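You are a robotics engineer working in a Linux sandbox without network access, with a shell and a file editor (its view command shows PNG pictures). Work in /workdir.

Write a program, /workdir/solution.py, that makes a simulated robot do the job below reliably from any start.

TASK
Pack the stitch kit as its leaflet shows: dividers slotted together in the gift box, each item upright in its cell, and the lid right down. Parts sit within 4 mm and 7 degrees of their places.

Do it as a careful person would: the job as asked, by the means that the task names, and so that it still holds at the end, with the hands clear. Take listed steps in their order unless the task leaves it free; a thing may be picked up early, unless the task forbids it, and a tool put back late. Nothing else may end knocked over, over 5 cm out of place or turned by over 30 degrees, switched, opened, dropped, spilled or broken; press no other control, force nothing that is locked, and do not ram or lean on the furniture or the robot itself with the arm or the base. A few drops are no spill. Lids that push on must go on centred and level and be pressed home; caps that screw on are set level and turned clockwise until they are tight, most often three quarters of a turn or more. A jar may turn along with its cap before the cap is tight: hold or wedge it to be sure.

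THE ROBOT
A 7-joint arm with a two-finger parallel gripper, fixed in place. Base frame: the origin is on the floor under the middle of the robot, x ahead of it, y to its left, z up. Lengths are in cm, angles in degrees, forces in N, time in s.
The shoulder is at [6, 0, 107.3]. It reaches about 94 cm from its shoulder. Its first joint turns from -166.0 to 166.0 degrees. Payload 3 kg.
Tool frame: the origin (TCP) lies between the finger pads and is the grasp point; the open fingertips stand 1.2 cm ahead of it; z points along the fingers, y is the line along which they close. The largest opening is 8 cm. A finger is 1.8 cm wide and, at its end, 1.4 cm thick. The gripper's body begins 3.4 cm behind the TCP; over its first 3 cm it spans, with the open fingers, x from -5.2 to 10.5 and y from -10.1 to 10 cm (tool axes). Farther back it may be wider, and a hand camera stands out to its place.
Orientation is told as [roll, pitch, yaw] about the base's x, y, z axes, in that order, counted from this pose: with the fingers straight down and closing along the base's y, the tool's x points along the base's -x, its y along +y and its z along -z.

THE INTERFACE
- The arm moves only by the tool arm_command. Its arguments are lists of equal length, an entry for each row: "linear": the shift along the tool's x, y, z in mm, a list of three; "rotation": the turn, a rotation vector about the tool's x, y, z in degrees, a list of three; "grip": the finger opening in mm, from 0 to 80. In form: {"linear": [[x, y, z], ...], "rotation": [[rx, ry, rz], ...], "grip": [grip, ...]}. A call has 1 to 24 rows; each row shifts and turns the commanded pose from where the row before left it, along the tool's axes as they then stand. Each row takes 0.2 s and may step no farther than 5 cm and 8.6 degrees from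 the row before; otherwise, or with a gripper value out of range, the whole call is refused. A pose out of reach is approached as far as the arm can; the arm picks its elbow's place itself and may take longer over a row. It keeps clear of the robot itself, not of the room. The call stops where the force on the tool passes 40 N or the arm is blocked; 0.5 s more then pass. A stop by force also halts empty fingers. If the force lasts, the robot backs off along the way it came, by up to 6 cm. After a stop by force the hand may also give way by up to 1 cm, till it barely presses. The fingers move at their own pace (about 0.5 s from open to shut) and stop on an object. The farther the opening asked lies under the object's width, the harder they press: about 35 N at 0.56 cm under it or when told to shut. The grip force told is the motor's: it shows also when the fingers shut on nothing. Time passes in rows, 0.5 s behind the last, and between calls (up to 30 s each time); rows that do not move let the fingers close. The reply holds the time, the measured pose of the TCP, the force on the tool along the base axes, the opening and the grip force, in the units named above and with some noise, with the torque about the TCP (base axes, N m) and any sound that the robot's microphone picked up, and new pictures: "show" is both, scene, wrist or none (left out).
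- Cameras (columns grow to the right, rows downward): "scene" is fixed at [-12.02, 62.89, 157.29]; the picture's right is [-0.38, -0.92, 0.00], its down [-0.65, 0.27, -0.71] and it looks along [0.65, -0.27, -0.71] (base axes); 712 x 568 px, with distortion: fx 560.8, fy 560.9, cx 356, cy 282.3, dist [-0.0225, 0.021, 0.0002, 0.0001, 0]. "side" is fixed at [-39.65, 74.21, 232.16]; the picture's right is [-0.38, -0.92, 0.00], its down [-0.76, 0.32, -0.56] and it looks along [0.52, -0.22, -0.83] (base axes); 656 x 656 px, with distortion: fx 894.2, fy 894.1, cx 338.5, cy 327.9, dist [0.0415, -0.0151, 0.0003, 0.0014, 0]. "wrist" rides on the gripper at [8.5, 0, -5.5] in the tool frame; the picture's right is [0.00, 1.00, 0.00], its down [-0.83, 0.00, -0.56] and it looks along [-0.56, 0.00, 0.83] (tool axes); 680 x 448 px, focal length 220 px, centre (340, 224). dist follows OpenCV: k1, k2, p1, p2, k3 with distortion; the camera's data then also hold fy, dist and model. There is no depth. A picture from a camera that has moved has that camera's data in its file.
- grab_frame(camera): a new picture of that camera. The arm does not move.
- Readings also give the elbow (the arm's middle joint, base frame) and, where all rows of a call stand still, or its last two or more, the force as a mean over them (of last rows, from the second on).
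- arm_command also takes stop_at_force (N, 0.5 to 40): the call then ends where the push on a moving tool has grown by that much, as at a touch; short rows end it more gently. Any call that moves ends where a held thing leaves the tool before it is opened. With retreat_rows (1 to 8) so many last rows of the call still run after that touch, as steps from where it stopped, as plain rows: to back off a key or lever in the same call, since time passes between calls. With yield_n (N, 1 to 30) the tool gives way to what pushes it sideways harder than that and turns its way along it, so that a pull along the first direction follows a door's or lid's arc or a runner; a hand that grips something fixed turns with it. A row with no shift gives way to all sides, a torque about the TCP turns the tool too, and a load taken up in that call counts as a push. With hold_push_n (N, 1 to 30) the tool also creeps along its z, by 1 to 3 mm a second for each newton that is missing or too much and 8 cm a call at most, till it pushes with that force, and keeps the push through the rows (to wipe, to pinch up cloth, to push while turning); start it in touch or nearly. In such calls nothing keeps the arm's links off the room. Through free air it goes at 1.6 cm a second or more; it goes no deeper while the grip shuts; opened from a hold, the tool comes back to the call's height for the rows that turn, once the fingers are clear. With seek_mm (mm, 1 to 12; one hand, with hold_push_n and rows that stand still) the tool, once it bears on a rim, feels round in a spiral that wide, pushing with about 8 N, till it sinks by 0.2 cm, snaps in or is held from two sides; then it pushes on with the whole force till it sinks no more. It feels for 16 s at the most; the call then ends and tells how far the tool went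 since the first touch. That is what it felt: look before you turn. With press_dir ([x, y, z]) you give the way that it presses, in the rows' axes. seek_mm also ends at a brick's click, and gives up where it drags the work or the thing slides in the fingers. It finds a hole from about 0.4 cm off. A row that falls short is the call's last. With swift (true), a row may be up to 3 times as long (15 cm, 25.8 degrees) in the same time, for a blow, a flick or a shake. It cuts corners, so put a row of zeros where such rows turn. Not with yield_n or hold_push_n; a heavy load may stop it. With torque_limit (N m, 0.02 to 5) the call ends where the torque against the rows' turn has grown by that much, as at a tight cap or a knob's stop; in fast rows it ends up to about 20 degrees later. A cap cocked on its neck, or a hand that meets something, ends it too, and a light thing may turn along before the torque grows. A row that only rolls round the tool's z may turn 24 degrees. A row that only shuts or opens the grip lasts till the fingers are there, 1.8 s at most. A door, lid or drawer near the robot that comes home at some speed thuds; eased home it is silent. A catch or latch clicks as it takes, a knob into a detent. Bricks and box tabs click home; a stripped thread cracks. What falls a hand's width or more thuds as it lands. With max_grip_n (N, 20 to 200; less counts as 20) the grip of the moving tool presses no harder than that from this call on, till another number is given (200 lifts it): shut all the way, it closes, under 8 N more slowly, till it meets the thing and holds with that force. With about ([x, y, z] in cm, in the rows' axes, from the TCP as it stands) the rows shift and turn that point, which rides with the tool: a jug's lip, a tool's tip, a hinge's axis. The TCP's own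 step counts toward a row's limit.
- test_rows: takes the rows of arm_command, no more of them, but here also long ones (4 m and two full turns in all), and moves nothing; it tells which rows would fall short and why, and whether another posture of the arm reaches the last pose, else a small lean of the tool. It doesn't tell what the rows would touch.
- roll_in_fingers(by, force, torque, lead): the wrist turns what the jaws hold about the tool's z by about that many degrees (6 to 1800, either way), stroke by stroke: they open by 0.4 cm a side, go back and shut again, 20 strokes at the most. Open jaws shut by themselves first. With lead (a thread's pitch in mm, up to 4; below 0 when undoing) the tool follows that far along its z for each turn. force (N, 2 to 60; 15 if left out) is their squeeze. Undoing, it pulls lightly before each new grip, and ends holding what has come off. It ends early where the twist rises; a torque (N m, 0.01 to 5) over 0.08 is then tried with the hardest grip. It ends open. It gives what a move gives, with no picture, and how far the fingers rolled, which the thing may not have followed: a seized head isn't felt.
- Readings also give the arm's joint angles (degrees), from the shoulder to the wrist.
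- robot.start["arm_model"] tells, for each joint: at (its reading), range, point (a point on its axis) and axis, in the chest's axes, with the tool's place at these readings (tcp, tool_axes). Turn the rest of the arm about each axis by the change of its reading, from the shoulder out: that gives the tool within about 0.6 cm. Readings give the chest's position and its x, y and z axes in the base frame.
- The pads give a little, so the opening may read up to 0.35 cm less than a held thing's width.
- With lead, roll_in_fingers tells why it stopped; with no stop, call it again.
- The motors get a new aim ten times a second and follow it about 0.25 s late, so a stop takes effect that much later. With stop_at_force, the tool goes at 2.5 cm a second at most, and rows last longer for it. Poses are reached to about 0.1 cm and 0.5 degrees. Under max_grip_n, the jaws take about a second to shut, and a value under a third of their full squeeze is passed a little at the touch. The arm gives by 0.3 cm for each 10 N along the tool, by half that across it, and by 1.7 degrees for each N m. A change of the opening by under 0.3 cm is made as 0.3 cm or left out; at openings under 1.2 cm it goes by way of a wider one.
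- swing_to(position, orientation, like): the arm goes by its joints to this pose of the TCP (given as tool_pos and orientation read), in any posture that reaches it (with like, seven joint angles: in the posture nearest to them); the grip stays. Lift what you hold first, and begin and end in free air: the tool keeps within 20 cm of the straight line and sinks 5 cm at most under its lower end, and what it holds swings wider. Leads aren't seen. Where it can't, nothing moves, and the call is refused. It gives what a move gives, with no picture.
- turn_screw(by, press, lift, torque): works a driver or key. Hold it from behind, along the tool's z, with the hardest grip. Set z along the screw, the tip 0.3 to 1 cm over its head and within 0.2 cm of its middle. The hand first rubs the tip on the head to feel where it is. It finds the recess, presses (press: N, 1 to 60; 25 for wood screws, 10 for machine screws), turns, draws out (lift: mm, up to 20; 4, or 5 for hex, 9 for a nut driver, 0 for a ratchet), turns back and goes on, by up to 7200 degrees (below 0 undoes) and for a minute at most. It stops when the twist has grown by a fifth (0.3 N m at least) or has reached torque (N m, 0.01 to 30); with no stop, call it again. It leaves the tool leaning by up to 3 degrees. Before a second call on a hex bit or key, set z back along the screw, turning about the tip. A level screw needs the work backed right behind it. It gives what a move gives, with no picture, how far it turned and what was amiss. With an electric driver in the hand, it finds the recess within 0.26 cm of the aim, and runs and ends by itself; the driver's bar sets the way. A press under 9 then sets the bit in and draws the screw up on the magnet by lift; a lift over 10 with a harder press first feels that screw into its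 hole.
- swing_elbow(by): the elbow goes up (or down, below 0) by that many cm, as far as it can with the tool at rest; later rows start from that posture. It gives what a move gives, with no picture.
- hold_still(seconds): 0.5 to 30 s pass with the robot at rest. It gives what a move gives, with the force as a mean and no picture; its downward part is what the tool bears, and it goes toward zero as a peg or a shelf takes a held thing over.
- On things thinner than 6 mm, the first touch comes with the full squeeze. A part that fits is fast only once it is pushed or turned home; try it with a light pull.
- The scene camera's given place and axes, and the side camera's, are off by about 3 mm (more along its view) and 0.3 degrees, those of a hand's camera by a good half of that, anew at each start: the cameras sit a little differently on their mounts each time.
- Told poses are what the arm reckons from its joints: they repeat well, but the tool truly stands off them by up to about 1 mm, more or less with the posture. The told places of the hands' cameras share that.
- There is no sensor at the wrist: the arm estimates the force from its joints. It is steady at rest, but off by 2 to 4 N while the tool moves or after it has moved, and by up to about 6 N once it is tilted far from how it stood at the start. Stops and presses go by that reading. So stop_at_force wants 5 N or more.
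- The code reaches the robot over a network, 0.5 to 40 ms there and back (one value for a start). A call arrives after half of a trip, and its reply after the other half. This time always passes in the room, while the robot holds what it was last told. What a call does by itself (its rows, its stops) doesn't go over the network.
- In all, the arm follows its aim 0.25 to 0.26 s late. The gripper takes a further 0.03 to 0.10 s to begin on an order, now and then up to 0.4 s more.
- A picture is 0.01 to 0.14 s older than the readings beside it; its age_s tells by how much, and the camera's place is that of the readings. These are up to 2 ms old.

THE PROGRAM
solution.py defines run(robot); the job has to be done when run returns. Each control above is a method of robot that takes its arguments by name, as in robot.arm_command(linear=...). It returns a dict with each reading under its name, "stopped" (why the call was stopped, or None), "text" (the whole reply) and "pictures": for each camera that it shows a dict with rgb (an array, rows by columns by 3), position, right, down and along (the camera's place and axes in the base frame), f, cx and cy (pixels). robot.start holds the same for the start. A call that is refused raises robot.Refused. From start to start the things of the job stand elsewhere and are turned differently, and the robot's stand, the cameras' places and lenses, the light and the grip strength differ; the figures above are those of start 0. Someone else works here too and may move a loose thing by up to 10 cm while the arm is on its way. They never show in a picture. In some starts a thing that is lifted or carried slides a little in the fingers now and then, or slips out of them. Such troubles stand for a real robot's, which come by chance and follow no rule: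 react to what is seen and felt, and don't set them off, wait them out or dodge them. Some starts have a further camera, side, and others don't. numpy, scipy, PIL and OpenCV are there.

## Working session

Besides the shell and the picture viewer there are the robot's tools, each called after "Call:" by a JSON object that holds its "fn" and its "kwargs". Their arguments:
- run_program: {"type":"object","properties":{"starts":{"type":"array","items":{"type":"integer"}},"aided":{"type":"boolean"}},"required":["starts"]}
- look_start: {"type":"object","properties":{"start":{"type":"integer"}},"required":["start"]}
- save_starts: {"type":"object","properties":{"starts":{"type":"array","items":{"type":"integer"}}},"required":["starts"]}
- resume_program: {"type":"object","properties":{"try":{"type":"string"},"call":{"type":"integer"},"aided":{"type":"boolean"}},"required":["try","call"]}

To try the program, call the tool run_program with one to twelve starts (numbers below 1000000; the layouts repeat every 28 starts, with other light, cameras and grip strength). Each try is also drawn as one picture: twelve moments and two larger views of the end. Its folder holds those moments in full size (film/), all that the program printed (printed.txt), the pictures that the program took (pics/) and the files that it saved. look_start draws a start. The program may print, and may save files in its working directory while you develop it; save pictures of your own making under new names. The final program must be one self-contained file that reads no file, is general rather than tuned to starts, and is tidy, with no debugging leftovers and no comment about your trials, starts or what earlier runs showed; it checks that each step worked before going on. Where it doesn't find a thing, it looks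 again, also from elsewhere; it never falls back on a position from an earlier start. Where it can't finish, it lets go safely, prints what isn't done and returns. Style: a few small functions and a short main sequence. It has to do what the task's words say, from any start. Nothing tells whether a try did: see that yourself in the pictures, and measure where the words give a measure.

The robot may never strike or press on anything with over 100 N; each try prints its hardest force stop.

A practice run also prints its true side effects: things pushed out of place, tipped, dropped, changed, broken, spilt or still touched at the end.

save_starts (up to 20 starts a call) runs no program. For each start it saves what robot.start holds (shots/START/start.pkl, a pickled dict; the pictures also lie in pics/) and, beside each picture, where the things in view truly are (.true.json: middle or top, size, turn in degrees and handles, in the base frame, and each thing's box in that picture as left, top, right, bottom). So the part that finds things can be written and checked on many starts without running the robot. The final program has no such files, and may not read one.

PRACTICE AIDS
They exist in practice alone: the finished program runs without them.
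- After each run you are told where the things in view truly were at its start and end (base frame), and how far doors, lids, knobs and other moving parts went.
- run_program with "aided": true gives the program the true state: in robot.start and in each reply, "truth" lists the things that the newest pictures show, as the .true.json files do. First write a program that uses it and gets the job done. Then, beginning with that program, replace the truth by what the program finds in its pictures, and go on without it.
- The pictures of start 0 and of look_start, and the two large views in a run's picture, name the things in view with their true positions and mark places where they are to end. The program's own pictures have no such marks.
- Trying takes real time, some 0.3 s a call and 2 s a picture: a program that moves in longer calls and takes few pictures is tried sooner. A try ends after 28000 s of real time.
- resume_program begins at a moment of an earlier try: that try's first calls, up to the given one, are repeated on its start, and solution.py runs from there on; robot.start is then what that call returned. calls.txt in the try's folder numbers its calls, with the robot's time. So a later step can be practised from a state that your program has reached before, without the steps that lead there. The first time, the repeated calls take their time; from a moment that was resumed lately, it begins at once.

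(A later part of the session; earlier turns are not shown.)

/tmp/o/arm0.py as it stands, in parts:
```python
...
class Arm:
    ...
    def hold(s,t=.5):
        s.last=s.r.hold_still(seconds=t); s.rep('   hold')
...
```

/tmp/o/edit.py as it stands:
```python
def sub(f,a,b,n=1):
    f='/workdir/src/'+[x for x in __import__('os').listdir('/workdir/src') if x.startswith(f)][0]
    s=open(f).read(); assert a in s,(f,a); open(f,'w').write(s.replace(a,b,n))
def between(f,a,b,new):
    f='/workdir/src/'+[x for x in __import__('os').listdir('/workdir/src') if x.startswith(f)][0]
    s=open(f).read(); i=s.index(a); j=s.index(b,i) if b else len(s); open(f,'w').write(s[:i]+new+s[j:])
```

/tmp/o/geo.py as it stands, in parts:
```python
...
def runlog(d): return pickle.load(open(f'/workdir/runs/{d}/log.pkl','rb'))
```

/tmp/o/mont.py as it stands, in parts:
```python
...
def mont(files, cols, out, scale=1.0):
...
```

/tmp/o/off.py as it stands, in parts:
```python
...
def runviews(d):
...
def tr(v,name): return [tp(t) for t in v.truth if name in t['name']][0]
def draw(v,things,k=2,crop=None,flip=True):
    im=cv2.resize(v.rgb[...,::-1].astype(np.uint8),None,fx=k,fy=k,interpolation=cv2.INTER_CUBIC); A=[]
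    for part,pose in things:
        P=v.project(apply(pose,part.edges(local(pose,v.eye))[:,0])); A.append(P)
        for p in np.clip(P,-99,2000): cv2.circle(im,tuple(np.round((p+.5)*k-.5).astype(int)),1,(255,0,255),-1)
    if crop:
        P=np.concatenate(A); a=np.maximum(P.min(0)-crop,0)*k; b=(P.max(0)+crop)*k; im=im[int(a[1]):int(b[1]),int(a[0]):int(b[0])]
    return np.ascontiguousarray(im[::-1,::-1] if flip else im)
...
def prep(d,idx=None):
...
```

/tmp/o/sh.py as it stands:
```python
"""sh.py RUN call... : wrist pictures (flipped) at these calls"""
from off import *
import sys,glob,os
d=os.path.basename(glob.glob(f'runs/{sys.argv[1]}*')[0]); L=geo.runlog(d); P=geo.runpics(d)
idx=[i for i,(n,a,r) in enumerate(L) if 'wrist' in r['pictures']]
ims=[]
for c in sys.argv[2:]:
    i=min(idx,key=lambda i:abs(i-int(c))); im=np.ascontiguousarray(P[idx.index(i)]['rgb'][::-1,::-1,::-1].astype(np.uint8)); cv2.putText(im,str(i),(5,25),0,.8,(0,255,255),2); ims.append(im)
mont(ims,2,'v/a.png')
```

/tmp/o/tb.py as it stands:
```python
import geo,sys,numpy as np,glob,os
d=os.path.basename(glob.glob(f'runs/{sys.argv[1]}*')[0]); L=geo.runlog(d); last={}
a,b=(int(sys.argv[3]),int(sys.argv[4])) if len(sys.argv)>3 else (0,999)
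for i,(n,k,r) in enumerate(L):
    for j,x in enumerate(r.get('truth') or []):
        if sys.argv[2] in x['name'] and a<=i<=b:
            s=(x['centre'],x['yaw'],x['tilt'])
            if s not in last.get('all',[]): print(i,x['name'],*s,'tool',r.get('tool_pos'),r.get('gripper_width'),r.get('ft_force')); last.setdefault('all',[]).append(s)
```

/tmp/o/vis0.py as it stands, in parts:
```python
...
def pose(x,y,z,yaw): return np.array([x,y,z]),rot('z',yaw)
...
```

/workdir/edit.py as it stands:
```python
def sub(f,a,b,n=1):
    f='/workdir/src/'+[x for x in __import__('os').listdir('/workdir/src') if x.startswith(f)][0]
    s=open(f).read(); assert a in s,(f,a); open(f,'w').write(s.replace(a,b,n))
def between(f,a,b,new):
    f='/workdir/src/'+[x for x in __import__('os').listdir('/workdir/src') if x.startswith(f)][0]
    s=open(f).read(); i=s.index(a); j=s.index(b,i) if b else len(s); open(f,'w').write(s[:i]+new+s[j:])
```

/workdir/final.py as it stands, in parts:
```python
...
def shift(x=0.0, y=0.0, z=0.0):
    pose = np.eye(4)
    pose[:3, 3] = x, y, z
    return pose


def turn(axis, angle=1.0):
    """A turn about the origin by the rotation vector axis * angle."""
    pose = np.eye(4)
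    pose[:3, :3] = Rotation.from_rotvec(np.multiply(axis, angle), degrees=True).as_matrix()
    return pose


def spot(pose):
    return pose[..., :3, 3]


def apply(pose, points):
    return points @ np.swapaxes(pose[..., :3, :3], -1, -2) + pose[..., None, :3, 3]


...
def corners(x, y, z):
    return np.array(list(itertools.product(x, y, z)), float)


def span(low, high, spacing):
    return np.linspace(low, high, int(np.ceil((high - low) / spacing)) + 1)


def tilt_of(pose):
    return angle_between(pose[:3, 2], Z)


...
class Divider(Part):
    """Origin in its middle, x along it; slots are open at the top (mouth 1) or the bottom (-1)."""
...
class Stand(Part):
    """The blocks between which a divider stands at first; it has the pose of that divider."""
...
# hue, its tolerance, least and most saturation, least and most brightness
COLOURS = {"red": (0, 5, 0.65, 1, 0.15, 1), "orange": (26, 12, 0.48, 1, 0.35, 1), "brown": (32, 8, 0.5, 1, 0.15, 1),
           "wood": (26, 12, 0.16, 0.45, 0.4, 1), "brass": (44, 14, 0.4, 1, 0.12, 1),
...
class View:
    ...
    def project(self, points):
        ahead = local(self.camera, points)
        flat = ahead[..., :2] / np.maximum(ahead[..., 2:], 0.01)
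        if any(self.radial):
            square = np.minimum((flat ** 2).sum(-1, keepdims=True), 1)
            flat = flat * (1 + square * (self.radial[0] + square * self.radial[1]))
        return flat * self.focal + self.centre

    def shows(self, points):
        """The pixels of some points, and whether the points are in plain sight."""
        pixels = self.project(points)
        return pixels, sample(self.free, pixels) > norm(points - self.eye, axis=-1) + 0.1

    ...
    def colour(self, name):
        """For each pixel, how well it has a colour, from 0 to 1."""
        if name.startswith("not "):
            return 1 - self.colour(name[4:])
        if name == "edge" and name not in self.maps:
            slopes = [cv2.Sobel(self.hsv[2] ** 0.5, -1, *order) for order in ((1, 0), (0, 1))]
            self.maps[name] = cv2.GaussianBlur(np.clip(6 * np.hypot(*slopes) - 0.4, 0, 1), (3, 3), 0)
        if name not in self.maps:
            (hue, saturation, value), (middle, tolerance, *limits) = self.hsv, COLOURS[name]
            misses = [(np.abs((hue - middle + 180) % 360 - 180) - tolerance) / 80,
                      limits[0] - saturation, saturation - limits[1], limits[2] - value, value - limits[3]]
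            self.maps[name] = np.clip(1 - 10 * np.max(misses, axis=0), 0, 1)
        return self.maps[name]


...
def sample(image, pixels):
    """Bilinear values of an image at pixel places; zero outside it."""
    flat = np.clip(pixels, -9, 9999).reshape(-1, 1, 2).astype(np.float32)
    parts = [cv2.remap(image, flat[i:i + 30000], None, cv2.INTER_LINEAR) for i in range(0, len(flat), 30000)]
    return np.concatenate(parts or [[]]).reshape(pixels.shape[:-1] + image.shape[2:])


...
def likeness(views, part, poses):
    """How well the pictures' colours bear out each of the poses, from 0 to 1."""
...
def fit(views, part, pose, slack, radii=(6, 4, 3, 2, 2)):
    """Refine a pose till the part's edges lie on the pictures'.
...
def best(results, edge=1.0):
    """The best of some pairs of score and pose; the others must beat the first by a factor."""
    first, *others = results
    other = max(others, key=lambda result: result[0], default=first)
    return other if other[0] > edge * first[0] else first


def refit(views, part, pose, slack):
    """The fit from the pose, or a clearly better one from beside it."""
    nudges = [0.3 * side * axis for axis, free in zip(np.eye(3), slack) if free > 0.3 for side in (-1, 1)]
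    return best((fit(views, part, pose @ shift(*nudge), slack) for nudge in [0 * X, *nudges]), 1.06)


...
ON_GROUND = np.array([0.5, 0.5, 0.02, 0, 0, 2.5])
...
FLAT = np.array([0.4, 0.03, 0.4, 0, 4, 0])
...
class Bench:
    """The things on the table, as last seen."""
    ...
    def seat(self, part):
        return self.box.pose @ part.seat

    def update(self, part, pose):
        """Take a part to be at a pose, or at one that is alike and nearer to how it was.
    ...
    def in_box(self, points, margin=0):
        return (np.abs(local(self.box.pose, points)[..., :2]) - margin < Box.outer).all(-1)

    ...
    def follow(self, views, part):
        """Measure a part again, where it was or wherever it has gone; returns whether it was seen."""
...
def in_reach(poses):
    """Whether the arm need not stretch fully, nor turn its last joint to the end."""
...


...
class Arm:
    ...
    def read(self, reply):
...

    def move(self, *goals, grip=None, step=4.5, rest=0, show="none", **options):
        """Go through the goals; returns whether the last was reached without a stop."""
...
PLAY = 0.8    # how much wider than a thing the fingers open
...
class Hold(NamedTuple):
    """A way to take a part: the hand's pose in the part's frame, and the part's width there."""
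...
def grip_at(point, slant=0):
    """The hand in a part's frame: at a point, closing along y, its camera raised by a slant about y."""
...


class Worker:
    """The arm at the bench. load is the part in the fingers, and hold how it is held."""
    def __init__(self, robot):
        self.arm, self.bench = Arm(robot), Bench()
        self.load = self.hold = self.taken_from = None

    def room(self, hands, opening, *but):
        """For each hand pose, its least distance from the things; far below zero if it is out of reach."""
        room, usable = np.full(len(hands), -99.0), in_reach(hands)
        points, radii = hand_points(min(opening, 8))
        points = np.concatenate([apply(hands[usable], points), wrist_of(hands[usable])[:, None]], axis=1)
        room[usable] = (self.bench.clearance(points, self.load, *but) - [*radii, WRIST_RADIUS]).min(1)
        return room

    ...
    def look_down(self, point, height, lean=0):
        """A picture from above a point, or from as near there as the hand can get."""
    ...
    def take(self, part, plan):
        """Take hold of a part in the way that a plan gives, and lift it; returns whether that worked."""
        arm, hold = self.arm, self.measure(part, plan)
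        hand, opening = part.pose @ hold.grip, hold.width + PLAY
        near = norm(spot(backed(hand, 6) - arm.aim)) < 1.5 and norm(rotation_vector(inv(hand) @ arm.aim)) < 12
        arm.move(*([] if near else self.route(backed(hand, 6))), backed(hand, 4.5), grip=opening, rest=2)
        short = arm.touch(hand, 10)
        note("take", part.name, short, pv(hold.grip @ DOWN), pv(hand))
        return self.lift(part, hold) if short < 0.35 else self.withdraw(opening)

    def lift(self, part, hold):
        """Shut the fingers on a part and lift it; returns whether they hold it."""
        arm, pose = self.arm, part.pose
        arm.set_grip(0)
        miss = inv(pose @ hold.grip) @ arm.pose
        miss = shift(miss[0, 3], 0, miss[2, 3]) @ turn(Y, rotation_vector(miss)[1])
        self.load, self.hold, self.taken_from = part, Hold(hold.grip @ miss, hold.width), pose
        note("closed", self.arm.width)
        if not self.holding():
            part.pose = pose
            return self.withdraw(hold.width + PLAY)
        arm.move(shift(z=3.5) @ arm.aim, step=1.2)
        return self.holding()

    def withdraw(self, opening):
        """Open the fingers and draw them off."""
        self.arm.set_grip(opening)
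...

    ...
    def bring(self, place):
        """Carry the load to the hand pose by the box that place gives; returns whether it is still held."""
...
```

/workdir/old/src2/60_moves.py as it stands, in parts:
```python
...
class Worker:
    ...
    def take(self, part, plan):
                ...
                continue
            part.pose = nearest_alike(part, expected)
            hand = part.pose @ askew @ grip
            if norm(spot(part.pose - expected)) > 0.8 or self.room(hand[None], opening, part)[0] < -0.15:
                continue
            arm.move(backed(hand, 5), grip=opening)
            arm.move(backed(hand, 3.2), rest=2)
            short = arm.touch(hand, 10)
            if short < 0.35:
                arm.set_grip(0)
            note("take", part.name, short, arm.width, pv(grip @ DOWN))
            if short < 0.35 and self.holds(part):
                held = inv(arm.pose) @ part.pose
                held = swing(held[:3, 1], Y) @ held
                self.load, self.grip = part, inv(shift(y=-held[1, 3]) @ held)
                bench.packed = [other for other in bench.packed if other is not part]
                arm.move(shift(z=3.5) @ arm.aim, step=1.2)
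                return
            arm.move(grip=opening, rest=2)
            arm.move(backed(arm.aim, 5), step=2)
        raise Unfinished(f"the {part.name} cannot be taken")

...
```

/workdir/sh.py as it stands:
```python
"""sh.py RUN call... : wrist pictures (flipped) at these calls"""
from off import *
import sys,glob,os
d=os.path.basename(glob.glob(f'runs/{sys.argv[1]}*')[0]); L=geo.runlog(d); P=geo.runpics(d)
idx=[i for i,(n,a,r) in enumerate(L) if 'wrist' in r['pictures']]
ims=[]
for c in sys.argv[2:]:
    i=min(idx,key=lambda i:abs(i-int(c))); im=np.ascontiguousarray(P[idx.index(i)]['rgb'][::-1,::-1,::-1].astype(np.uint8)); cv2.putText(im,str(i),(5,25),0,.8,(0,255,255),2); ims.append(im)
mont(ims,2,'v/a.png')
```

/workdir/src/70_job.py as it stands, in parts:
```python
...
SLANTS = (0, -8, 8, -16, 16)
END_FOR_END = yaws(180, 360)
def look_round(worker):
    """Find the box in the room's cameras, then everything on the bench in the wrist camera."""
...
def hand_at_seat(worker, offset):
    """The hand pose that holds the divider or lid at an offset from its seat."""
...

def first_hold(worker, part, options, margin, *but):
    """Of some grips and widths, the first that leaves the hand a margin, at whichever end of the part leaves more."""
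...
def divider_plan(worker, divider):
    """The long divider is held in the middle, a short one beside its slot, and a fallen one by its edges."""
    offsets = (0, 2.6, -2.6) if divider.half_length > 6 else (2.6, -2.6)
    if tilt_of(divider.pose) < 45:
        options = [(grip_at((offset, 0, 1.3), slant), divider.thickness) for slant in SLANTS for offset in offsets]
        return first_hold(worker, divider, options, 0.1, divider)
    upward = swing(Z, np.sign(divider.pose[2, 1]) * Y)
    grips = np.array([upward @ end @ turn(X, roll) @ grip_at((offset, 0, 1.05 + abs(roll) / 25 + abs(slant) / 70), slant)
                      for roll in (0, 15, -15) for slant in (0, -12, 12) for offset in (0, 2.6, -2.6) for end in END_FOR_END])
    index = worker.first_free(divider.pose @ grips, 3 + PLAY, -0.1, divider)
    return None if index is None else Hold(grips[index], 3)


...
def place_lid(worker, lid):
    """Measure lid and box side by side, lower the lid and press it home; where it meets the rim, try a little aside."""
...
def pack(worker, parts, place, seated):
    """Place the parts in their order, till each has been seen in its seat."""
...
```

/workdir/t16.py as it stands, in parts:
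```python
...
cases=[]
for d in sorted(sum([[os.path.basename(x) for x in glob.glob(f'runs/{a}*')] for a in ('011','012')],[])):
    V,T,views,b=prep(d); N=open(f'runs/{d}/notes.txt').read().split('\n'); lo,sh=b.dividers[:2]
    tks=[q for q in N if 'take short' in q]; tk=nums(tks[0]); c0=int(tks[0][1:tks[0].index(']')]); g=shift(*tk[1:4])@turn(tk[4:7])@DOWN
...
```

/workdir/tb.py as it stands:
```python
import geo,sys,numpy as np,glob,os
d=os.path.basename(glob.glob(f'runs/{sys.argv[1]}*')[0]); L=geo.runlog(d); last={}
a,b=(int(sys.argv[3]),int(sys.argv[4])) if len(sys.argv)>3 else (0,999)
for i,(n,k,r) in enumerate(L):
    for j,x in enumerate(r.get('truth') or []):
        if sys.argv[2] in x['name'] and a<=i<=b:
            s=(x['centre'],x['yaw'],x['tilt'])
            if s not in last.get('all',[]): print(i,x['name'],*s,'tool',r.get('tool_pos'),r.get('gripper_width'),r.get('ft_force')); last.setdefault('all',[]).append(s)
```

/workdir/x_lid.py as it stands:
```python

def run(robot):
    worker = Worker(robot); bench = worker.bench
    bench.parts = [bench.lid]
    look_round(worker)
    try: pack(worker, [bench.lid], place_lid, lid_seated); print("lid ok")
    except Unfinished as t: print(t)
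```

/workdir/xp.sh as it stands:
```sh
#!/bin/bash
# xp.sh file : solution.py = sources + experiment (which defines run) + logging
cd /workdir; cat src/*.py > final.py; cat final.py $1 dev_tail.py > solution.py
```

View /workdir/v/a.png

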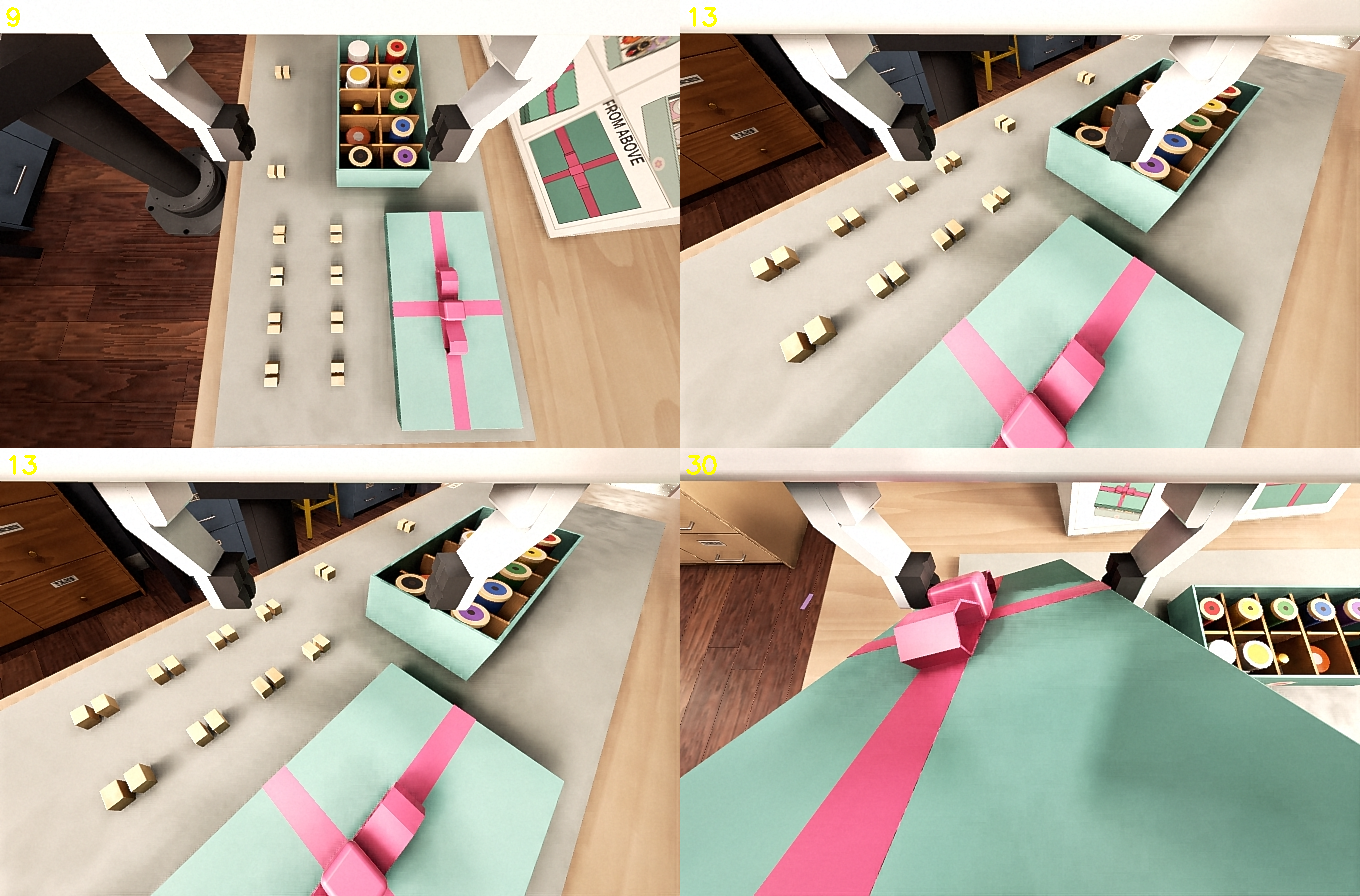

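```bash
cd /workdir && export OMP_NUM_THREADS=1 OPENBLAS_NUM_THREADS=1; python - <<'E'
from edit import *
between('70','    slants = (*SLANTS','    hold = first_hold(worker, lid','''    by_knot = [(grip_at((0, 0, 1.4 + slant / 70), slant), lid.thickness) for slant in (0, 8, 16)]
    by_wall = [(shift(x, -2.66, 1.15) @ turn(X, 15) @ end @ grip_at((0, 0, 0), slant), 7.55)
               for slant in range(0, 33, 8) for x in (0, 0.6, -0.6) for end in END_FOR_END]
''')
E
./xp.sh x_lid.py; python t17.py | awk '{print $1,$2,$3,$4,$5,$6,$7,$8,$9,$10,$11,$12,$13}' | grep -v "array(\[0., 0.\])"; python -c "
from off import *
print(grip_at((0,0,0),20)@[8.5,0,-5.5,1])"
```

```text
0 85.6 (7.55, array([-0.6 , -2.66, 1.15]), array([ 0., 15.]), np.float64(70.5), array([2.77])) [17.54
2 81.1 (2.16, array([0. , 0. , 1.63]), array([16., -0.]), np.float64(70.6), array([5.66])) [17.47
4 82.0 (7.55, array([ 0. , -2.66, 1.15]), array([ 0., 15.]), np.float64(67.9), array([2.77]))
6 81.7 (7.55, array([ 0. , -2.66, 1.15]), array([ 0., 15.]), np.float64(66.6), array([2.77]))
7 85.6 (7.55, array([-0.6 , -2.66, 1.15]), array([ 0., 15.]), np.float64(70.5), array([2.77])) [17.54
10 81.1 (2.16, array([0. , 0. , 1.63]), array([16., -0.]), np.float64(70.6), array([5.61])) [17.47
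11 83.5 (7.55, array([ 0. , -2.66, 1.15]), array([ 0., 15.]), np.float64(69.0), array([2.77]))
12 87.8 (7.55, array([ 0. , -2.66, 1.15]), array([24. , 13.68]), np.float64(70.6), array([1.93]))
13 83.5 (7.55, array([ 0. , -2.66, 1.15]), array([ 0., 15.]), np.float64(69.0), array([2.77]))
14 83.5 (7.55, array([ 0. , -2.66, 1.15]), array([ 0., 15.]), np.float64(69.0), array([2.77]))
17 82.0 (7.55, array([ 0. , -2.66, 1.15]), array([ 0., 15.]), np.float64(67.9), array([2.77]))
23 81.1 (2.16, array([0. , 0. , 1.63]), array([16., -0.]), np.float64(70.6), array([5.61])) [17.47
26 83.5 (7.55, array([ 0. , -2.66, 1.15]), array([ 0., 15.]), np.float64(69.0), array([2.77]))
[-6.11  0.    8.08  1.  ]
```

Call:
{"fn": "resume_program", "kwargs": {"try": "012_start12", "call": 196}}

```text
start 12: the program ran to its end; ended at 521 s after 23 calls; force stops 0; side effects: none; picture: runs/015_start12/film.png
truly, at the start (base frame, cm): teal gift box middle [66.8, 38.5, 77.2], turned -45.0 degrees; long divider middle [57.0, 28.5, 76.4], turned -44.0 degrees; short divider middle [72.7, 19.5, 76.4], turned 46.0 degrees; short divider middle [76.4, 15.9, 76.4], turned 46.0 degrees; short divider middle [80.1, 12.2, 76.4], turned 46.0 degrees; short divider middle [83.8, 8.6, 76.4], turned 46.0 degrees; red thread spool middle [66.4, 27.3, 76.8], turned 126.0 degrees; yellow thread spool middle [40.3, 56.5, 76.8], turned 172.0 degrees; green thread spool middle [59.4, 58.5, 76.8], turned 85.0 degrees; blue thread spool middle [47.1, 45.4, 76.8], turned 72.0 degrees; purple thread spool middle [28.5, 53.7, 76.8], turned -141.0 degrees; black thread spool middle [51.0, 67.8, 76.8], turned 164.0 degrees; pink bead pot middle [36.3, 63.0, 76.7], turned -9.0 degrees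; brass thimble middle [53.7, 51.2, 76.0], turned -139.0 degrees; orange tape measure middle [43.5, 49.9, 75.7], turned 107.0 degrees; silver pin tin middle [39.2, 43.0, 75.7], turned -159.0 degrees
truly, at the end (base frame, cm): teal gift box middle [67.0, 38.6, 77.2], turned -45.0 degrees; long divider middle [67.0, 38.6, 76.8], turned -46.0 degrees; short divider middle [62.4, 43.2, 76.8], turned 44.0 degrees; short divider middle [71.6, 34.0, 76.8], turned 45.0 degrees; short divider middle [65.5, 40.2, 76.8], turned 45.0 degrees; short divider middle [68.5, 37.1, 76.8], turned 45.0 degrees; yellow thread spool middle [66.0, 43.6, 77.2], turned 157.0 degrees; green thread spool middle [68.9, 40.6, 77.2], turned 85.0 degrees; blue thread spool middle [71.9, 37.5, 77.2], turned 73.0 degrees; purple thread spool middle [74.9, 34.4, 77.2], turned -171.0 degrees; black thread spool middle [71.1, 30.5, 77.2], turned 148.0 degrees; pink bead pot middle [59.0, 42.9, 77.1], turned -24.0 degrees; brass thimble middle [65.0, 36.7, 76.4], turned -139.0 degrees; orange tape measure middle [68.1, 33.6, 76.1], turned 92.0 degrees; white beeswax tin middle [62.0, 39.8, 77.8], turned -142.0 degrees; gift box lid middle [66.9, 38.5, 79.7], turned -45.0 degrees
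lid ok
```

```bash
cd /workdir && export OMP_NUM_THREADS=1 OPENBLAS_NUM_THREADS=1; cut -c1-250 runs/015_start12/notes.txt | sed -n '5,40p' | sed 's/stopped in row.*F=/F=/'; python sh.py 015_start12 10 15 22 23; python - <<'E'
import geo
L=geo.runlog('015_start12')
for i in range(15,22): r=L[i][2]; print(i,r['tool_pos'],r['ft_force'],r['moment'],r['gripper_width'],r['joint angles'])
E
```

```text
[9] lid plan [  0.     2.66   1.15 -14.78  23.86  -3.14]
[10] follow lid 0.75 [ 0.02 -0.03 -0.07  0.    0.    0.13]
[10] lid plan [  0.     2.66   1.15 -14.78  23.86  -3.14]
[12] take lid -0.07 [  0.     2.66   1.15 -14.78  23.86  -3.14] [  88.34   22.68   77.95 -155.84   68.58  -41.95]
[13] closed 7.46
[15] held lid 0.27 0.62 [ 0.06 -0.14 -0.15  0.97  0.42 -0.43] 
[15] follow gift box 0.76 [-0.02 -0.26 -0.    0.   -0.    0.33]
[15]    then 0.76 [-0.02 -0.26 -0.    0.   -0.    0.33]
[19] STOP F=[0.6, 2.3, 1.9] z=[64.76, 36.32, 81.58]
[19] lid 0.58 [ 0.21 -0.17 -0.51  0.84 -0.04  0.27]
[20] STOP F=[-0.2, 2.5, 4.4] z=[64.81, 36.31, 81.54]
[20] pressed 0.54
[23] lid on 0.84 [ 0.05  0.27 -0.06 -0.56  0.05 -0.17]
15 [54.37, 26.18, 84.24] [-0.2, 2.7, 0.9] [-0.14, 0.23, -0.36] 7.46 [28.3, 20.6, -1.3, 131.6, -71.4, 19.0, -37.1]
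16 [64.84, 36.41, 83.86] [0.3, 1.2, 0.4] [-0.16, 0.06, -0.1] 7.46 [27.6, 38.0, 5.5, 103.8, -55.4, 28.3, -52.5]
17 [64.8, 36.26, 83.51] [0.9, 2.8, 0.0] [-0.23, 0.13, -0.23] 7.46 [27.6, 38.2, 5.3, 104.0, -55.9, 27.6, -52.5]
18 [64.68, 36.29, 83.02] [1.6, 3.3, -0.1] [-0.29, 0.3, -0.29] 7.46 [27.4, 38.7, 5.5, 103.9, -55.6, 27.4, -52.7]
19 [64.76, 36.32, 81.58] [0.6, 2.3, 1.9] [-0.19, 0.3, -0.23] 7.2 [28.6, 40.5, 3.8, 103.3, -58.2, 25.3, -49.4]
20 [64.81, 36.31, 81.54] [-0.2, 2.5, 4.4] [-0.06, 0.21, -0.49] 7.2 [28.5, 40.6, 4.1, 102.9, -57.6, 26.2, -50.1]
21 [64.8, 36.31, 81.56] [0.3, 3.1, 1.1] [-0.2, 0.26, -0.43] 7.99 [28.5, 40.6, 4.0, 103.0, -57.6, 26.1, -49.9]
```

View /workdir/v/a.png

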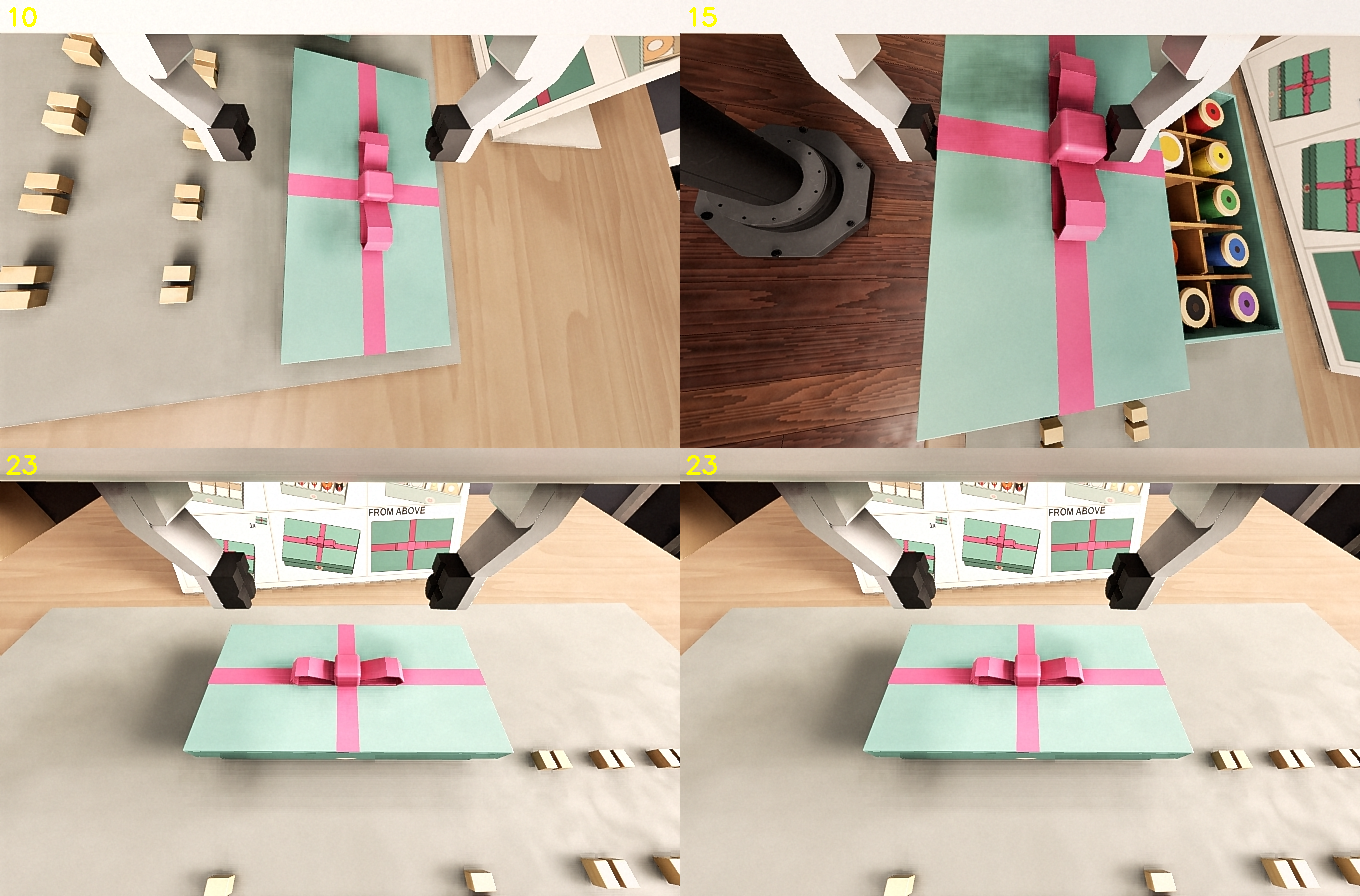

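```bash
cd /workdir && export OMP_NUM_THREADS=1 OPENBLAS_NUM_THREADS=1; python - <<'E'
from edit import *
between('70','def place_lid(','        goal = hand_at_seat(worker, shift(x, y))','''def place_lid(worker, lid):
    """Lower the lid and press it home; where it meets the rim, try a little aside.

    Past the held lid the box shows only at a slant, so it is measured from above beforehand.
    """
    arm, bench, box = worker.arm, worker.bench, worker.bench.box
    bench.follow([worker.look_down(spot(box.pose), 14)], box)
    from_above = box.pose
    if not worker.take(lid, lid_plan):
        return
    for x, y in ((0, 0), (0, 0.2), (0, -0.2), (0.2, 0), (-0.2, 0)):
        if not worker.bring(lambda: shift(*-15 * box.pose[:3, 1]) @ hand_at_seat(worker, shift(z=3.5))):
            return
        if norm(spot(box.pose - from_above)) < 0.6:
            bench.update(box, from_above)
''')
E
cat > x_div.py <<'E'

def run(robot):
    worker = Worker(robot); bench = worker.bench
    worker.arm.move(grip=worker.arm.width+1,rest=3); worker.arm.move(shift(z=8)@worker.arm.aim)
    look_round(worker)
    poses=[d.pose for d in bench.dividers[1:]]
    bench.stands=[s for s in bench.stands if tilt_of(s.pose)<5 and not bench.in_box(spot(s.pose))]
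    for d in bench.dividers[1:]:
        k=min(range(len(poses)),key=lambda k:norm(spot(poses[k]-bench.seat(d)))-5*(tilt_of(poses[k])>45) if poses[k] is not None else 999); d.pose=poses.pop(k)
    try: pack(worker, bench.dividers, place_divider, divider_seated); print("dividers ok")
    except Unfinished as t: print(t)
E
./xp.sh x_div.py; python tb.py 010_start4 short 55 80 | cut -c1-130| tail -8; grep -n "^\[7[0-9]\]" runs/010_start4/notes.txt | cut -c1-120
```

```text
62 short divider [59.0, 32.2, 82.0] 67.0 0 tool [59.99, 34.64, 83.27] 0.24 [-0.1, -1.0, -1.1]
63 short divider [58.9, 32.2, 80.3] 67.0 0 tool [59.94, 34.58, 81.53] 0.24 [-0.7, -0.2, -1.0]
64 short divider [58.9, 32.2, 80.3] 45.0 0 tool [60.71, 34.01, 81.51] 0.24 [-0.2, -2.2, -0.1]
65 short divider [58.9, 32.2, 80.0] 45.0 0 tool [60.72, 33.99, 81.29] 0.24 [-0.8, -1.3, -0.2]
66 short divider [65.0, 26.2, 76.8] 45.0 0 tool [60.79, 34.03, 78.05] 0.24 [-1.1, -1.0, 5.1]
66 short divider [58.9, 32.2, 76.8] 45.0 0 tool [60.79, 34.03, 78.05] 0.24 [-1.1, -1.0, 5.1]
75 short divider [80.3, -1.9, 79.7] 45.0 3 tool [82.13, -0.01, 81.15] 0.24 [-0.4, -0.2, -1.0]
76 short divider [76.6, 5.5, 75.0] 44.0 90 tool [75.39, 12.97, 84.27] 0.0 [1.1, -1.1, 0.1]
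82:[70] follow short divider 0.71 [ 0.04  0.07 -0.01  0.    0.    0.08]
83:[74] take short divider -0.04 0.24 [ 2.6  0.   1.3  0.  -0.   0. ]
84:[76] STOP stopped in row 5: the held thing left the tool; the commanded pose is now the measured one F=[1.1, -1.1, 0.
85:[76] SLIPPED short divider
```

Call:
{"fn": "resume_program", "kwargs": {"try": "010_start4", "call": 76, "aided": true}}

```text
start 4: the program ran to its end; ended at 581 s after 143 calls; force stops 0; side effects: none; picture: runs/016_start4/film.png
truly, at the start (base frame, cm): teal gift box middle [63.3, 27.9, 77.2], turned -45.0 degrees; long divider middle [53.7, 18.4, 76.4], turned -45.0 degrees; short divider middle [69.3, 9.2, 76.4], turned 45.0 degrees; short divider middle [73.0, 5.5, 76.4], turned 45.0 degrees; short divider middle [76.7, 1.8, 76.4], turned 45.0 degrees; short divider middle [80.3, -1.9, 76.4], turned 45.0 degrees; red thread spool middle [56.9, 60.3, 75.4], turned -43.0 degrees; yellow thread spool middle [40.2, 55.6, 76.8], turned -72.0 degrees; green thread spool middle [58.8, 48.8, 76.8], turned 157.0 degrees; blue thread spool middle [68.4, 13.3, 76.8], turned 147.0 degrees; purple thread spool middle [26.9, 45.4, 76.8], turned -139.0 degrees; black thread spool middle [43.4, 51.5, 76.8], turned -7.0 degrees; pink bead pot middle [48.4, 55.4, 76.7], turned -14.0 degrees; brass thimble middle [46.6, 32.4, 76.0], turned -32.0 degrees; orange tape measure middle [41.5, 40.5, 75.7], turned -160.0 degrees; silver pin tin middle [32.7, 46.7, 75.7], turned -172.0 degrees
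truly, at the end (base frame, cm): teal gift box middle [63.5, 27.7, 77.2], turned -45.0 degrees; long divider middle [63.5, 27.7, 76.8], turned -45.0 degrees; short divider middle [62.0, 29.2, 76.8], turned 45.0 degrees; short divider middle [65.0, 26.2, 76.8], turned 45.0 degrees; short divider middle [58.9, 32.2, 76.8], turned 45.0 degrees; short divider middle [76.6, 5.5, 75.0], turned 44.0 degrees; red thread spool middle [56.9, 60.3, 75.4], turned -43.0 degrees; yellow thread spool middle [40.2, 55.6, 76.8], turned -72.0 degrees; green thread spool middle [58.8, 48.8, 76.8], turned 157.0 degrees; blue thread spool middle [68.4, 13.4, 76.8], turned 147.0 degrees; purple thread spool middle [26.9, 45.4, 76.8], turned -139.0 degrees; black thread spool middle [43.4, 51.5, 76.8], turned -7.0 degrees; pink bead pot middle [48.4, 55.4, 76.7], turned -14.0 degrees; brass thimble middle [46.6, 32.4, 76.0], turned -32.0 degrees; orange tape measure middle [41.5, 40.5, 75.7], turned -160.0 degrees; silver pin tin middle [32.7, 46.7, 75.7], turned -172.0 degrees
the short divider does not go in
```

```bash
cd /workdir && export OMP_NUM_THREADS=1 OPENBLAS_NUM_THREADS=1; cut -c1-250 runs/016_start4/notes.txt | grep -v "gift box\|spool\|then" | sed -n '1,32p' | sed 's/stopped in row.*F=/F=/'; python sh.py 016_start4 16 24
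```

```text
[0] STOP F=[1.1, -1.1, 0.1] z=[75.38, 12.97, 84.27]
[7] calibrated 0.98 [ 0.07 -0.1  -0.03 -0.   -0.   -0.  ]
[13] mat 0.53
[13] box [ 63.55  27.57  79.5   -0.    -0.   -45.07] mat [-0.34 -1.48 -4.6  -0.   -0.    0.01] [40. 17.] leaflet [ 1.46 23.34 -5.8  -0.   -0.    7.75] [1.   1.02 1.03]
[13] found lid 0.89 [26.1   7.   -2.62] 0.00
[13] found tape measure 0.75 [-24.61  -6.47  -3.76] 0.00
[13] found thimble 0.59 [-15.3   -8.56  -3.52] 0.00
[13] found bead pot 0.87 [-30.3    8.93  -2.85] 0.00
[13] found white tin 0.66 [  2.41 -19.18  -3.92] 29.57
[13] found pin tin 0.73 [-35.24  -8.35  -3.8 ] 0.00
[13] found long divider 0.44 [ 0.01  0.04 -2.69] 0.00
[13] found short divider 0.61 [-2.18 -0.01 -2.56] 0.00
[13] found short divider 0.61 [ 2.12 -0.01 -2.59] 0.00
[13] found short divider 0.48 [-6.46 -0.04 -2.59] 0.00
[13] found short divider 0.29 [25.33 -6.51 -3.41] 39.13
[14] inspect long divider 0.51 [-0.08  0.03 -0.01  1.3  -0.59 -0.04]
[15] inspect short divider 0.65 [ 0.03  0.01  0.04 -0.07 -0.07 -0.16]
[16] inspect short divider 0.65 [ 0.03  0.02  0.04 -0.17 -0.04 -0.03]
[17] inspect short divider 0.63 [-0.02 -0.02  0.03  0.04 -0.05 -0.07]
[18] follow short divider 0.12 [-0.02 -0.18 -0.12  7.49  2.84  0.64]
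[36] found short divider 0.44 [24.91 -6.44 -4.35] 90.00
[38] follow short divider 0.32 [-0.    0.01  0.04  0.    0.03  0.  ]
[40] STOP F=[-1.4, 0.0, 0.7] z=[76.59, 5.43, 77.08]
[40] take short divider 0.89 [ 0.   -1.05  0.   90.   -0.   -0.  ] [  76.56    5.42   76.19   67.81 -166.74   -0.  ]
[44] follow short divider 0.33 [ 0.    0.01 -0.01  0.   -0.06  0.  ]
[46] STOP F=[-0.4, -0.2, 1.1] z=[76.61, 5.39, 77.08]
[46] take short divider 0.90 [ 0.   -1.05  0.   90.   -0.   -0.  ] [  76.57    5.41   76.18   67.9  -166.7    -0.  ]
[49] follow short divider 0.45 [-0.01  0.01  0.01  0.    0.09  0.  ]
[51] STOP F=[-0.8, -0.7, 1.4] z=[76.57, 5.38, 77.09]
[51] take short divider 0.92 [ 0.   -1.05  0.   90.   -0.   -0.  ] [  76.56    5.41   76.17   67.77 -166.76   -0.  ]
[55] follow short divider 0.33 [ 0.02  0.01 -0.01  0.   -0.06  0.  ]
[57] STOP F=[0.3, -0.5, 1.2] z=[76.64, 5.36, 77.07]
```

View /workdir/v/a.png

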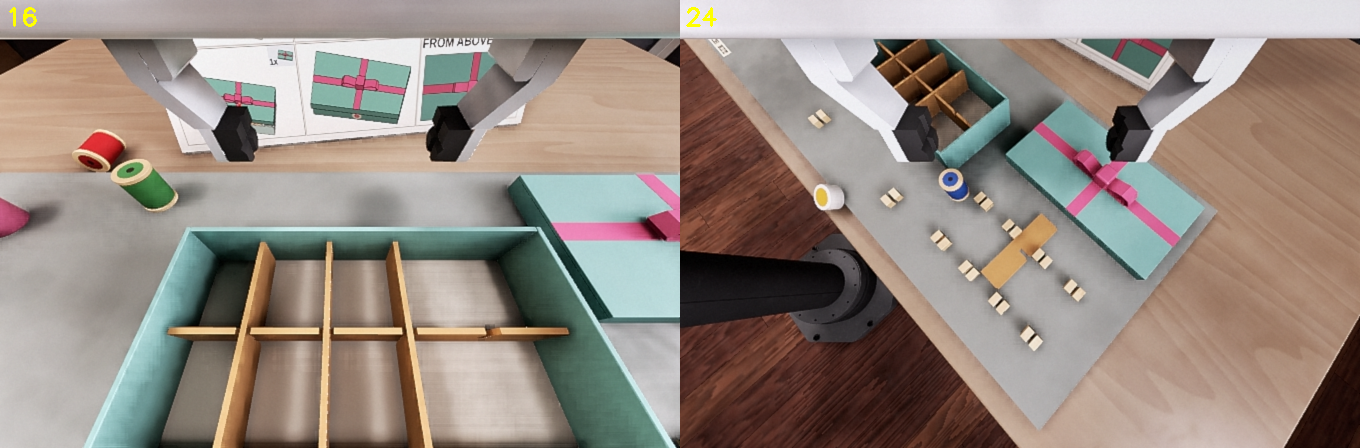

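```bash
cd /workdir && export OMP_NUM_THREADS=1 OPENBLAS_NUM_THREADS=1; cat > t18.py <<'E'
from off import *
V=runviews('016_start4'); b=Bench(); sh=b.dividers[1]; ims=[]
for c in (24,37,38,49):
    v=V[c]; P0=shift(76.57,5.42,75.1)@turn(Z,44.3)
    s,P=best(fit([v],sh,P0@turn(X,a),FLAT) for a in (90,-90))
    px=v.project(apply(P,sh.skin[0][1][:,0]))
    sk=sh.skin; R=[]
    for g in sk: sh.skin=[g]; R.append(likeness([v],sh,P[None])[0])
    sh.skin=sk
    print(c,round(s,2),likeness([v],sh,P[None]),np.array(R),[np.median(sample(h,px)).round(2) for h in v.hsv]); ims.append(draw(v,[(sh,P)],2)[200:700,400:1000])
mont(ims,2,'v/a.png')
E
python t18.py
```

```text
24 0.86 [0.9] [0.9 0.9 0.9 0.9] [np.float32(35.47), np.float32(0.51), np.float32(0.84)]
37 0.48 [0.57] [0.15 0.9  0.89 0.9 ] [np.float32(37.2), np.float32(0.4), np.float32(1.0)]
38 0.19 [0.23] [0.05 0.33 0.19 0.9 ] [np.float32(36.66), np.float32(0.39), np.float32(0.99)]
49 0.48 [0.56] [0.14 0.9  0.89 0.9 ] [np.float32(38.85), np.float32(0.38), np.float32(1.0)]
```

View /workdir/v/a.png

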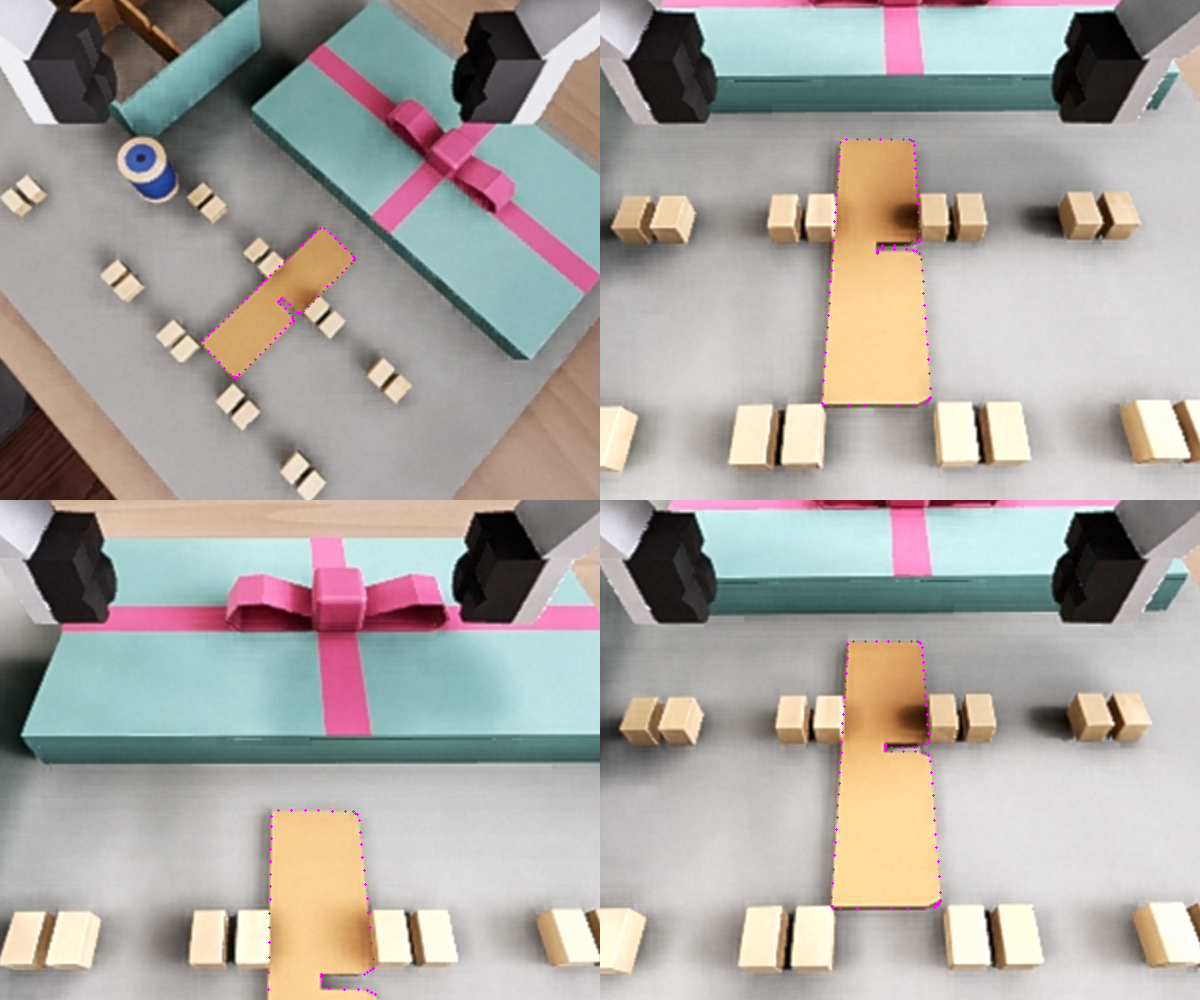

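```bash
cd /workdir && export OMP_NUM_THREADS=1 OPENBLAS_NUM_THREADS=1; cat > t19.py <<'E'
from off import *
import glob,os,re
W=[];D=[]
for d in sorted(sum([[os.path.basename(x) for x in glob.glob(f'runs/{a}*')] for a in ('008','009','010','011','012')],[])):
    V,T,views,b=prep(d); sh=b.dividers[1]; lo=b.dividers[0]; N=open(f'runs/{d}/notes.txt').read().split('\n')
    pts=apply(b.box.pose,corners(span(-30,30,2),(17,18.5),[-5.8])); w=[]
    for v in list(V.values())[2:30]:
        px,seen=v.shows(pts); h=np.transpose([sample(c,px) for c in v.hsv])[seen]; w.append(h[(h[:,0]>12)&(h[:,0]<45)&(h[:,1]>.15)])
    W.append(np.concatenate(w)); dd=[]
    for q in [q for q in N if 'inspect short' in q or 'inspect long' in q]:
        c=int(q[1:q.index(']')]); v=V.get(c)
        if v is None: continue
        s,bp=refit([v],b.box,tr(v,'box')@shift(z=2.3),ON_GROUND); s,P=fit([v],lo,bp@lo.seat,(.1,.2,.02,0,0,1))
        px,seen=v.shows(apply(P,corners((-8.5,-4.3,0,4.3,8.5),[0],[1.5]))); dd.append(np.transpose([sample(c,px) for c in v.hsv])[seen])
    D.append(np.concatenate(dd))
for nm,A in (('wood',W),('card top',D)):
    A=np.concatenate(A); print(nm)
    for lo in np.arange(.5,1,.05):
        a=A[(A[:,2]>lo)&(A[:,2]<=lo+.0501)]
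        if len(a)>5: print(f'  V {lo:.2f} n={len(a)} sat',np.percentile(a[:,1],[2,20,50,80,98]),'hue',np.percentile(a[:,0],[2,50,98]).round())
E
python t19.py
```

```text
Traceback (most recent call last):
  File "/workdir/t19.py", line 15, in <module>
    D.append(np.concatenate(dd))
             ~~~~~~~~~~~~~~^^^^
ValueError: need at least one array to concatenate
```

```bash
cd /workdir && export OMP_NUM_THREADS=1 OPENBLAS_NUM_THREADS=1; sed -i 's/    D.append(np.concatenate(dd))/    D+=dd/' t19.py; python t19.py
```

```text
wood
  V 0.50 n=352 sat [0.2  0.32 0.36 0.38 0.61] hue [18. 23. 31.]
  V 0.55 n=740 sat [0.19 0.31 0.34 0.37 0.52] hue [20. 24. 30.]
  V 0.60 n=1209 sat [0.17 0.29 0.32 0.35 0.39] hue [20. 24. 31.]
  V 0.65 n=1874 sat [0.17 0.25 0.3  0.33 0.37] hue [21. 26. 30.]
  V 0.70 n=2029 sat [0.17 0.24 0.28 0.32 0.36] hue [21. 26. 30.]
  V 0.75 n=2030 sat [0.16 0.23 0.27 0.32 0.35] hue [20. 27. 31.]
  V 0.80 n=1828 sat [0.17 0.23 0.28 0.31 0.35] hue [20. 27. 32.]
  V 0.85 n=969 sat [0.16 0.21 0.27 0.3  0.37] hue [20. 27. 34.]
  V 0.90 n=574 sat [0.15 0.19 0.26 0.3  0.43] hue [19. 26. 35.]
  V 0.95 n=677 sat [0.15 0.2  0.24 0.28 0.66] hue [21. 27. 37.]
card top
  V 0.65 n=7 sat [0.23 0.51 0.56 0.58 0.59] hue [26. 30. 31.]
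  V 0.70 n=10 sat [0.22 0.49 0.52 0.56 0.57] hue [26. 30. 33.]
  V 0.75 n=28 sat [0.05 0.44 0.48 0.5  0.55] hue [25. 34. 49.]
  V 0.80 n=36 sat [0.3  0.42 0.46 0.5  0.56] hue [28. 36. 38.]
  V 0.85 n=54 sat [0.36 0.41 0.44 0.49 0.54] hue [30. 35. 41.]
  V 0.90 n=79 sat [0.15 0.37 0.43 0.48 0.52] hue [31. 36. 44.]
  V 0.95 n=131 sat [0.21 0.33 0.39 0.44 0.5 ] hue [33. 39. 60.]
```

```bash
cd /workdir && export OMP_NUM_THREADS=1 OPENBLAS_NUM_THREADS=1; python - <<'E'
from edit import *
sub('30','''            misses = [(np.abs((hue''','''            if name == "brown":    # card pales in full light
                saturation = saturation + 0.5 * np.maximum(value - 0.7, 0)
            misses = [(np.abs((hue''')
sub('30','"brown": (32, 8,','"brown": (33, 9,')
sub('60','self.load = self.hold = self.taken_from = None','self.load = self.hold = self.taken_from = None\n        self.blocked = []')
sub('60','''"""For each hand pose, its least distance from the things; far below zero if it is out of reach."""
        room, usable = np.full(len(hands), -99.0), in_reach(hands)
''','''"""For each hand pose, its least distance from the things; far below zero if it is out of reach or blocked."""
        room, usable = np.full(len(hands), -99.0), in_reach(hands)
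        for blocked in self.blocked[-3:]:
            usable &= (norm(spot(hands - blocked), axis=1) > 0.4) | (np.abs(hands[:, :3, 1] @ blocked[:3, 1]) < 0.95)
''')
sub('60','''        return self.lift(part, hold) if short < 0.35 else self.withdraw(opening)
''','''        if short < 0.35:
            return self.lift(part, hold)
        self.blocked.append(hand)
        self.withdraw(opening)
        return False
''')
sub('60','''            return self.withdraw(hold.width + PLAY)
''','''            self.withdraw(hold.width + PLAY)
            return False
''')
sub('60','''        self.load, self.hold, self.taken_from = part, Hold(hold.grip @ miss, hold.width), pose
''','''        self.load, self.hold, self.taken_from, self.blocked = part, Hold(hold.grip @ miss, hold.width), pose, []
''')
sub('70','''for slant in (0, -12, 12) for offset in (0, 2.6, -2.6) for end in END_FOR_END])''','''for slant in (0, -12, 12) for offset in (0, 1, -1, 2, -2, 3, -3)
                      for end in END_FOR_END])''')
E
python - <<'E'
s=open('/workdir/x_div.py').read()
s=s.replace("    for d in bench.dividers[1:]:\n","""    for k in range(4):
        d=Divider('x',5.25,[0],-1,np.eye(4)); d.pose=shift(69.3+3.68*k,9.2-3.68*k,76.4)@turn(Z,45); bench.stands.append(Stand(d))
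    d=Divider('x',10.5,[0],-1,np.eye(4)); d.pose=shift(53.7,18.4,76.4)@turn(Z,-45); bench.stands.append(Stand(d))
    for d in bench.dividers[1:]:
""")
open('/workdir/x_div.py','w').write(s)
E
./xp.sh x_div.py; python t8.py 011 012 010 009 008| cut -c1-24,95-300
```

```text
Still running in the background as job /tmp/bash_jobs.1000/5a1a4f73e04a (pid 4850).
```

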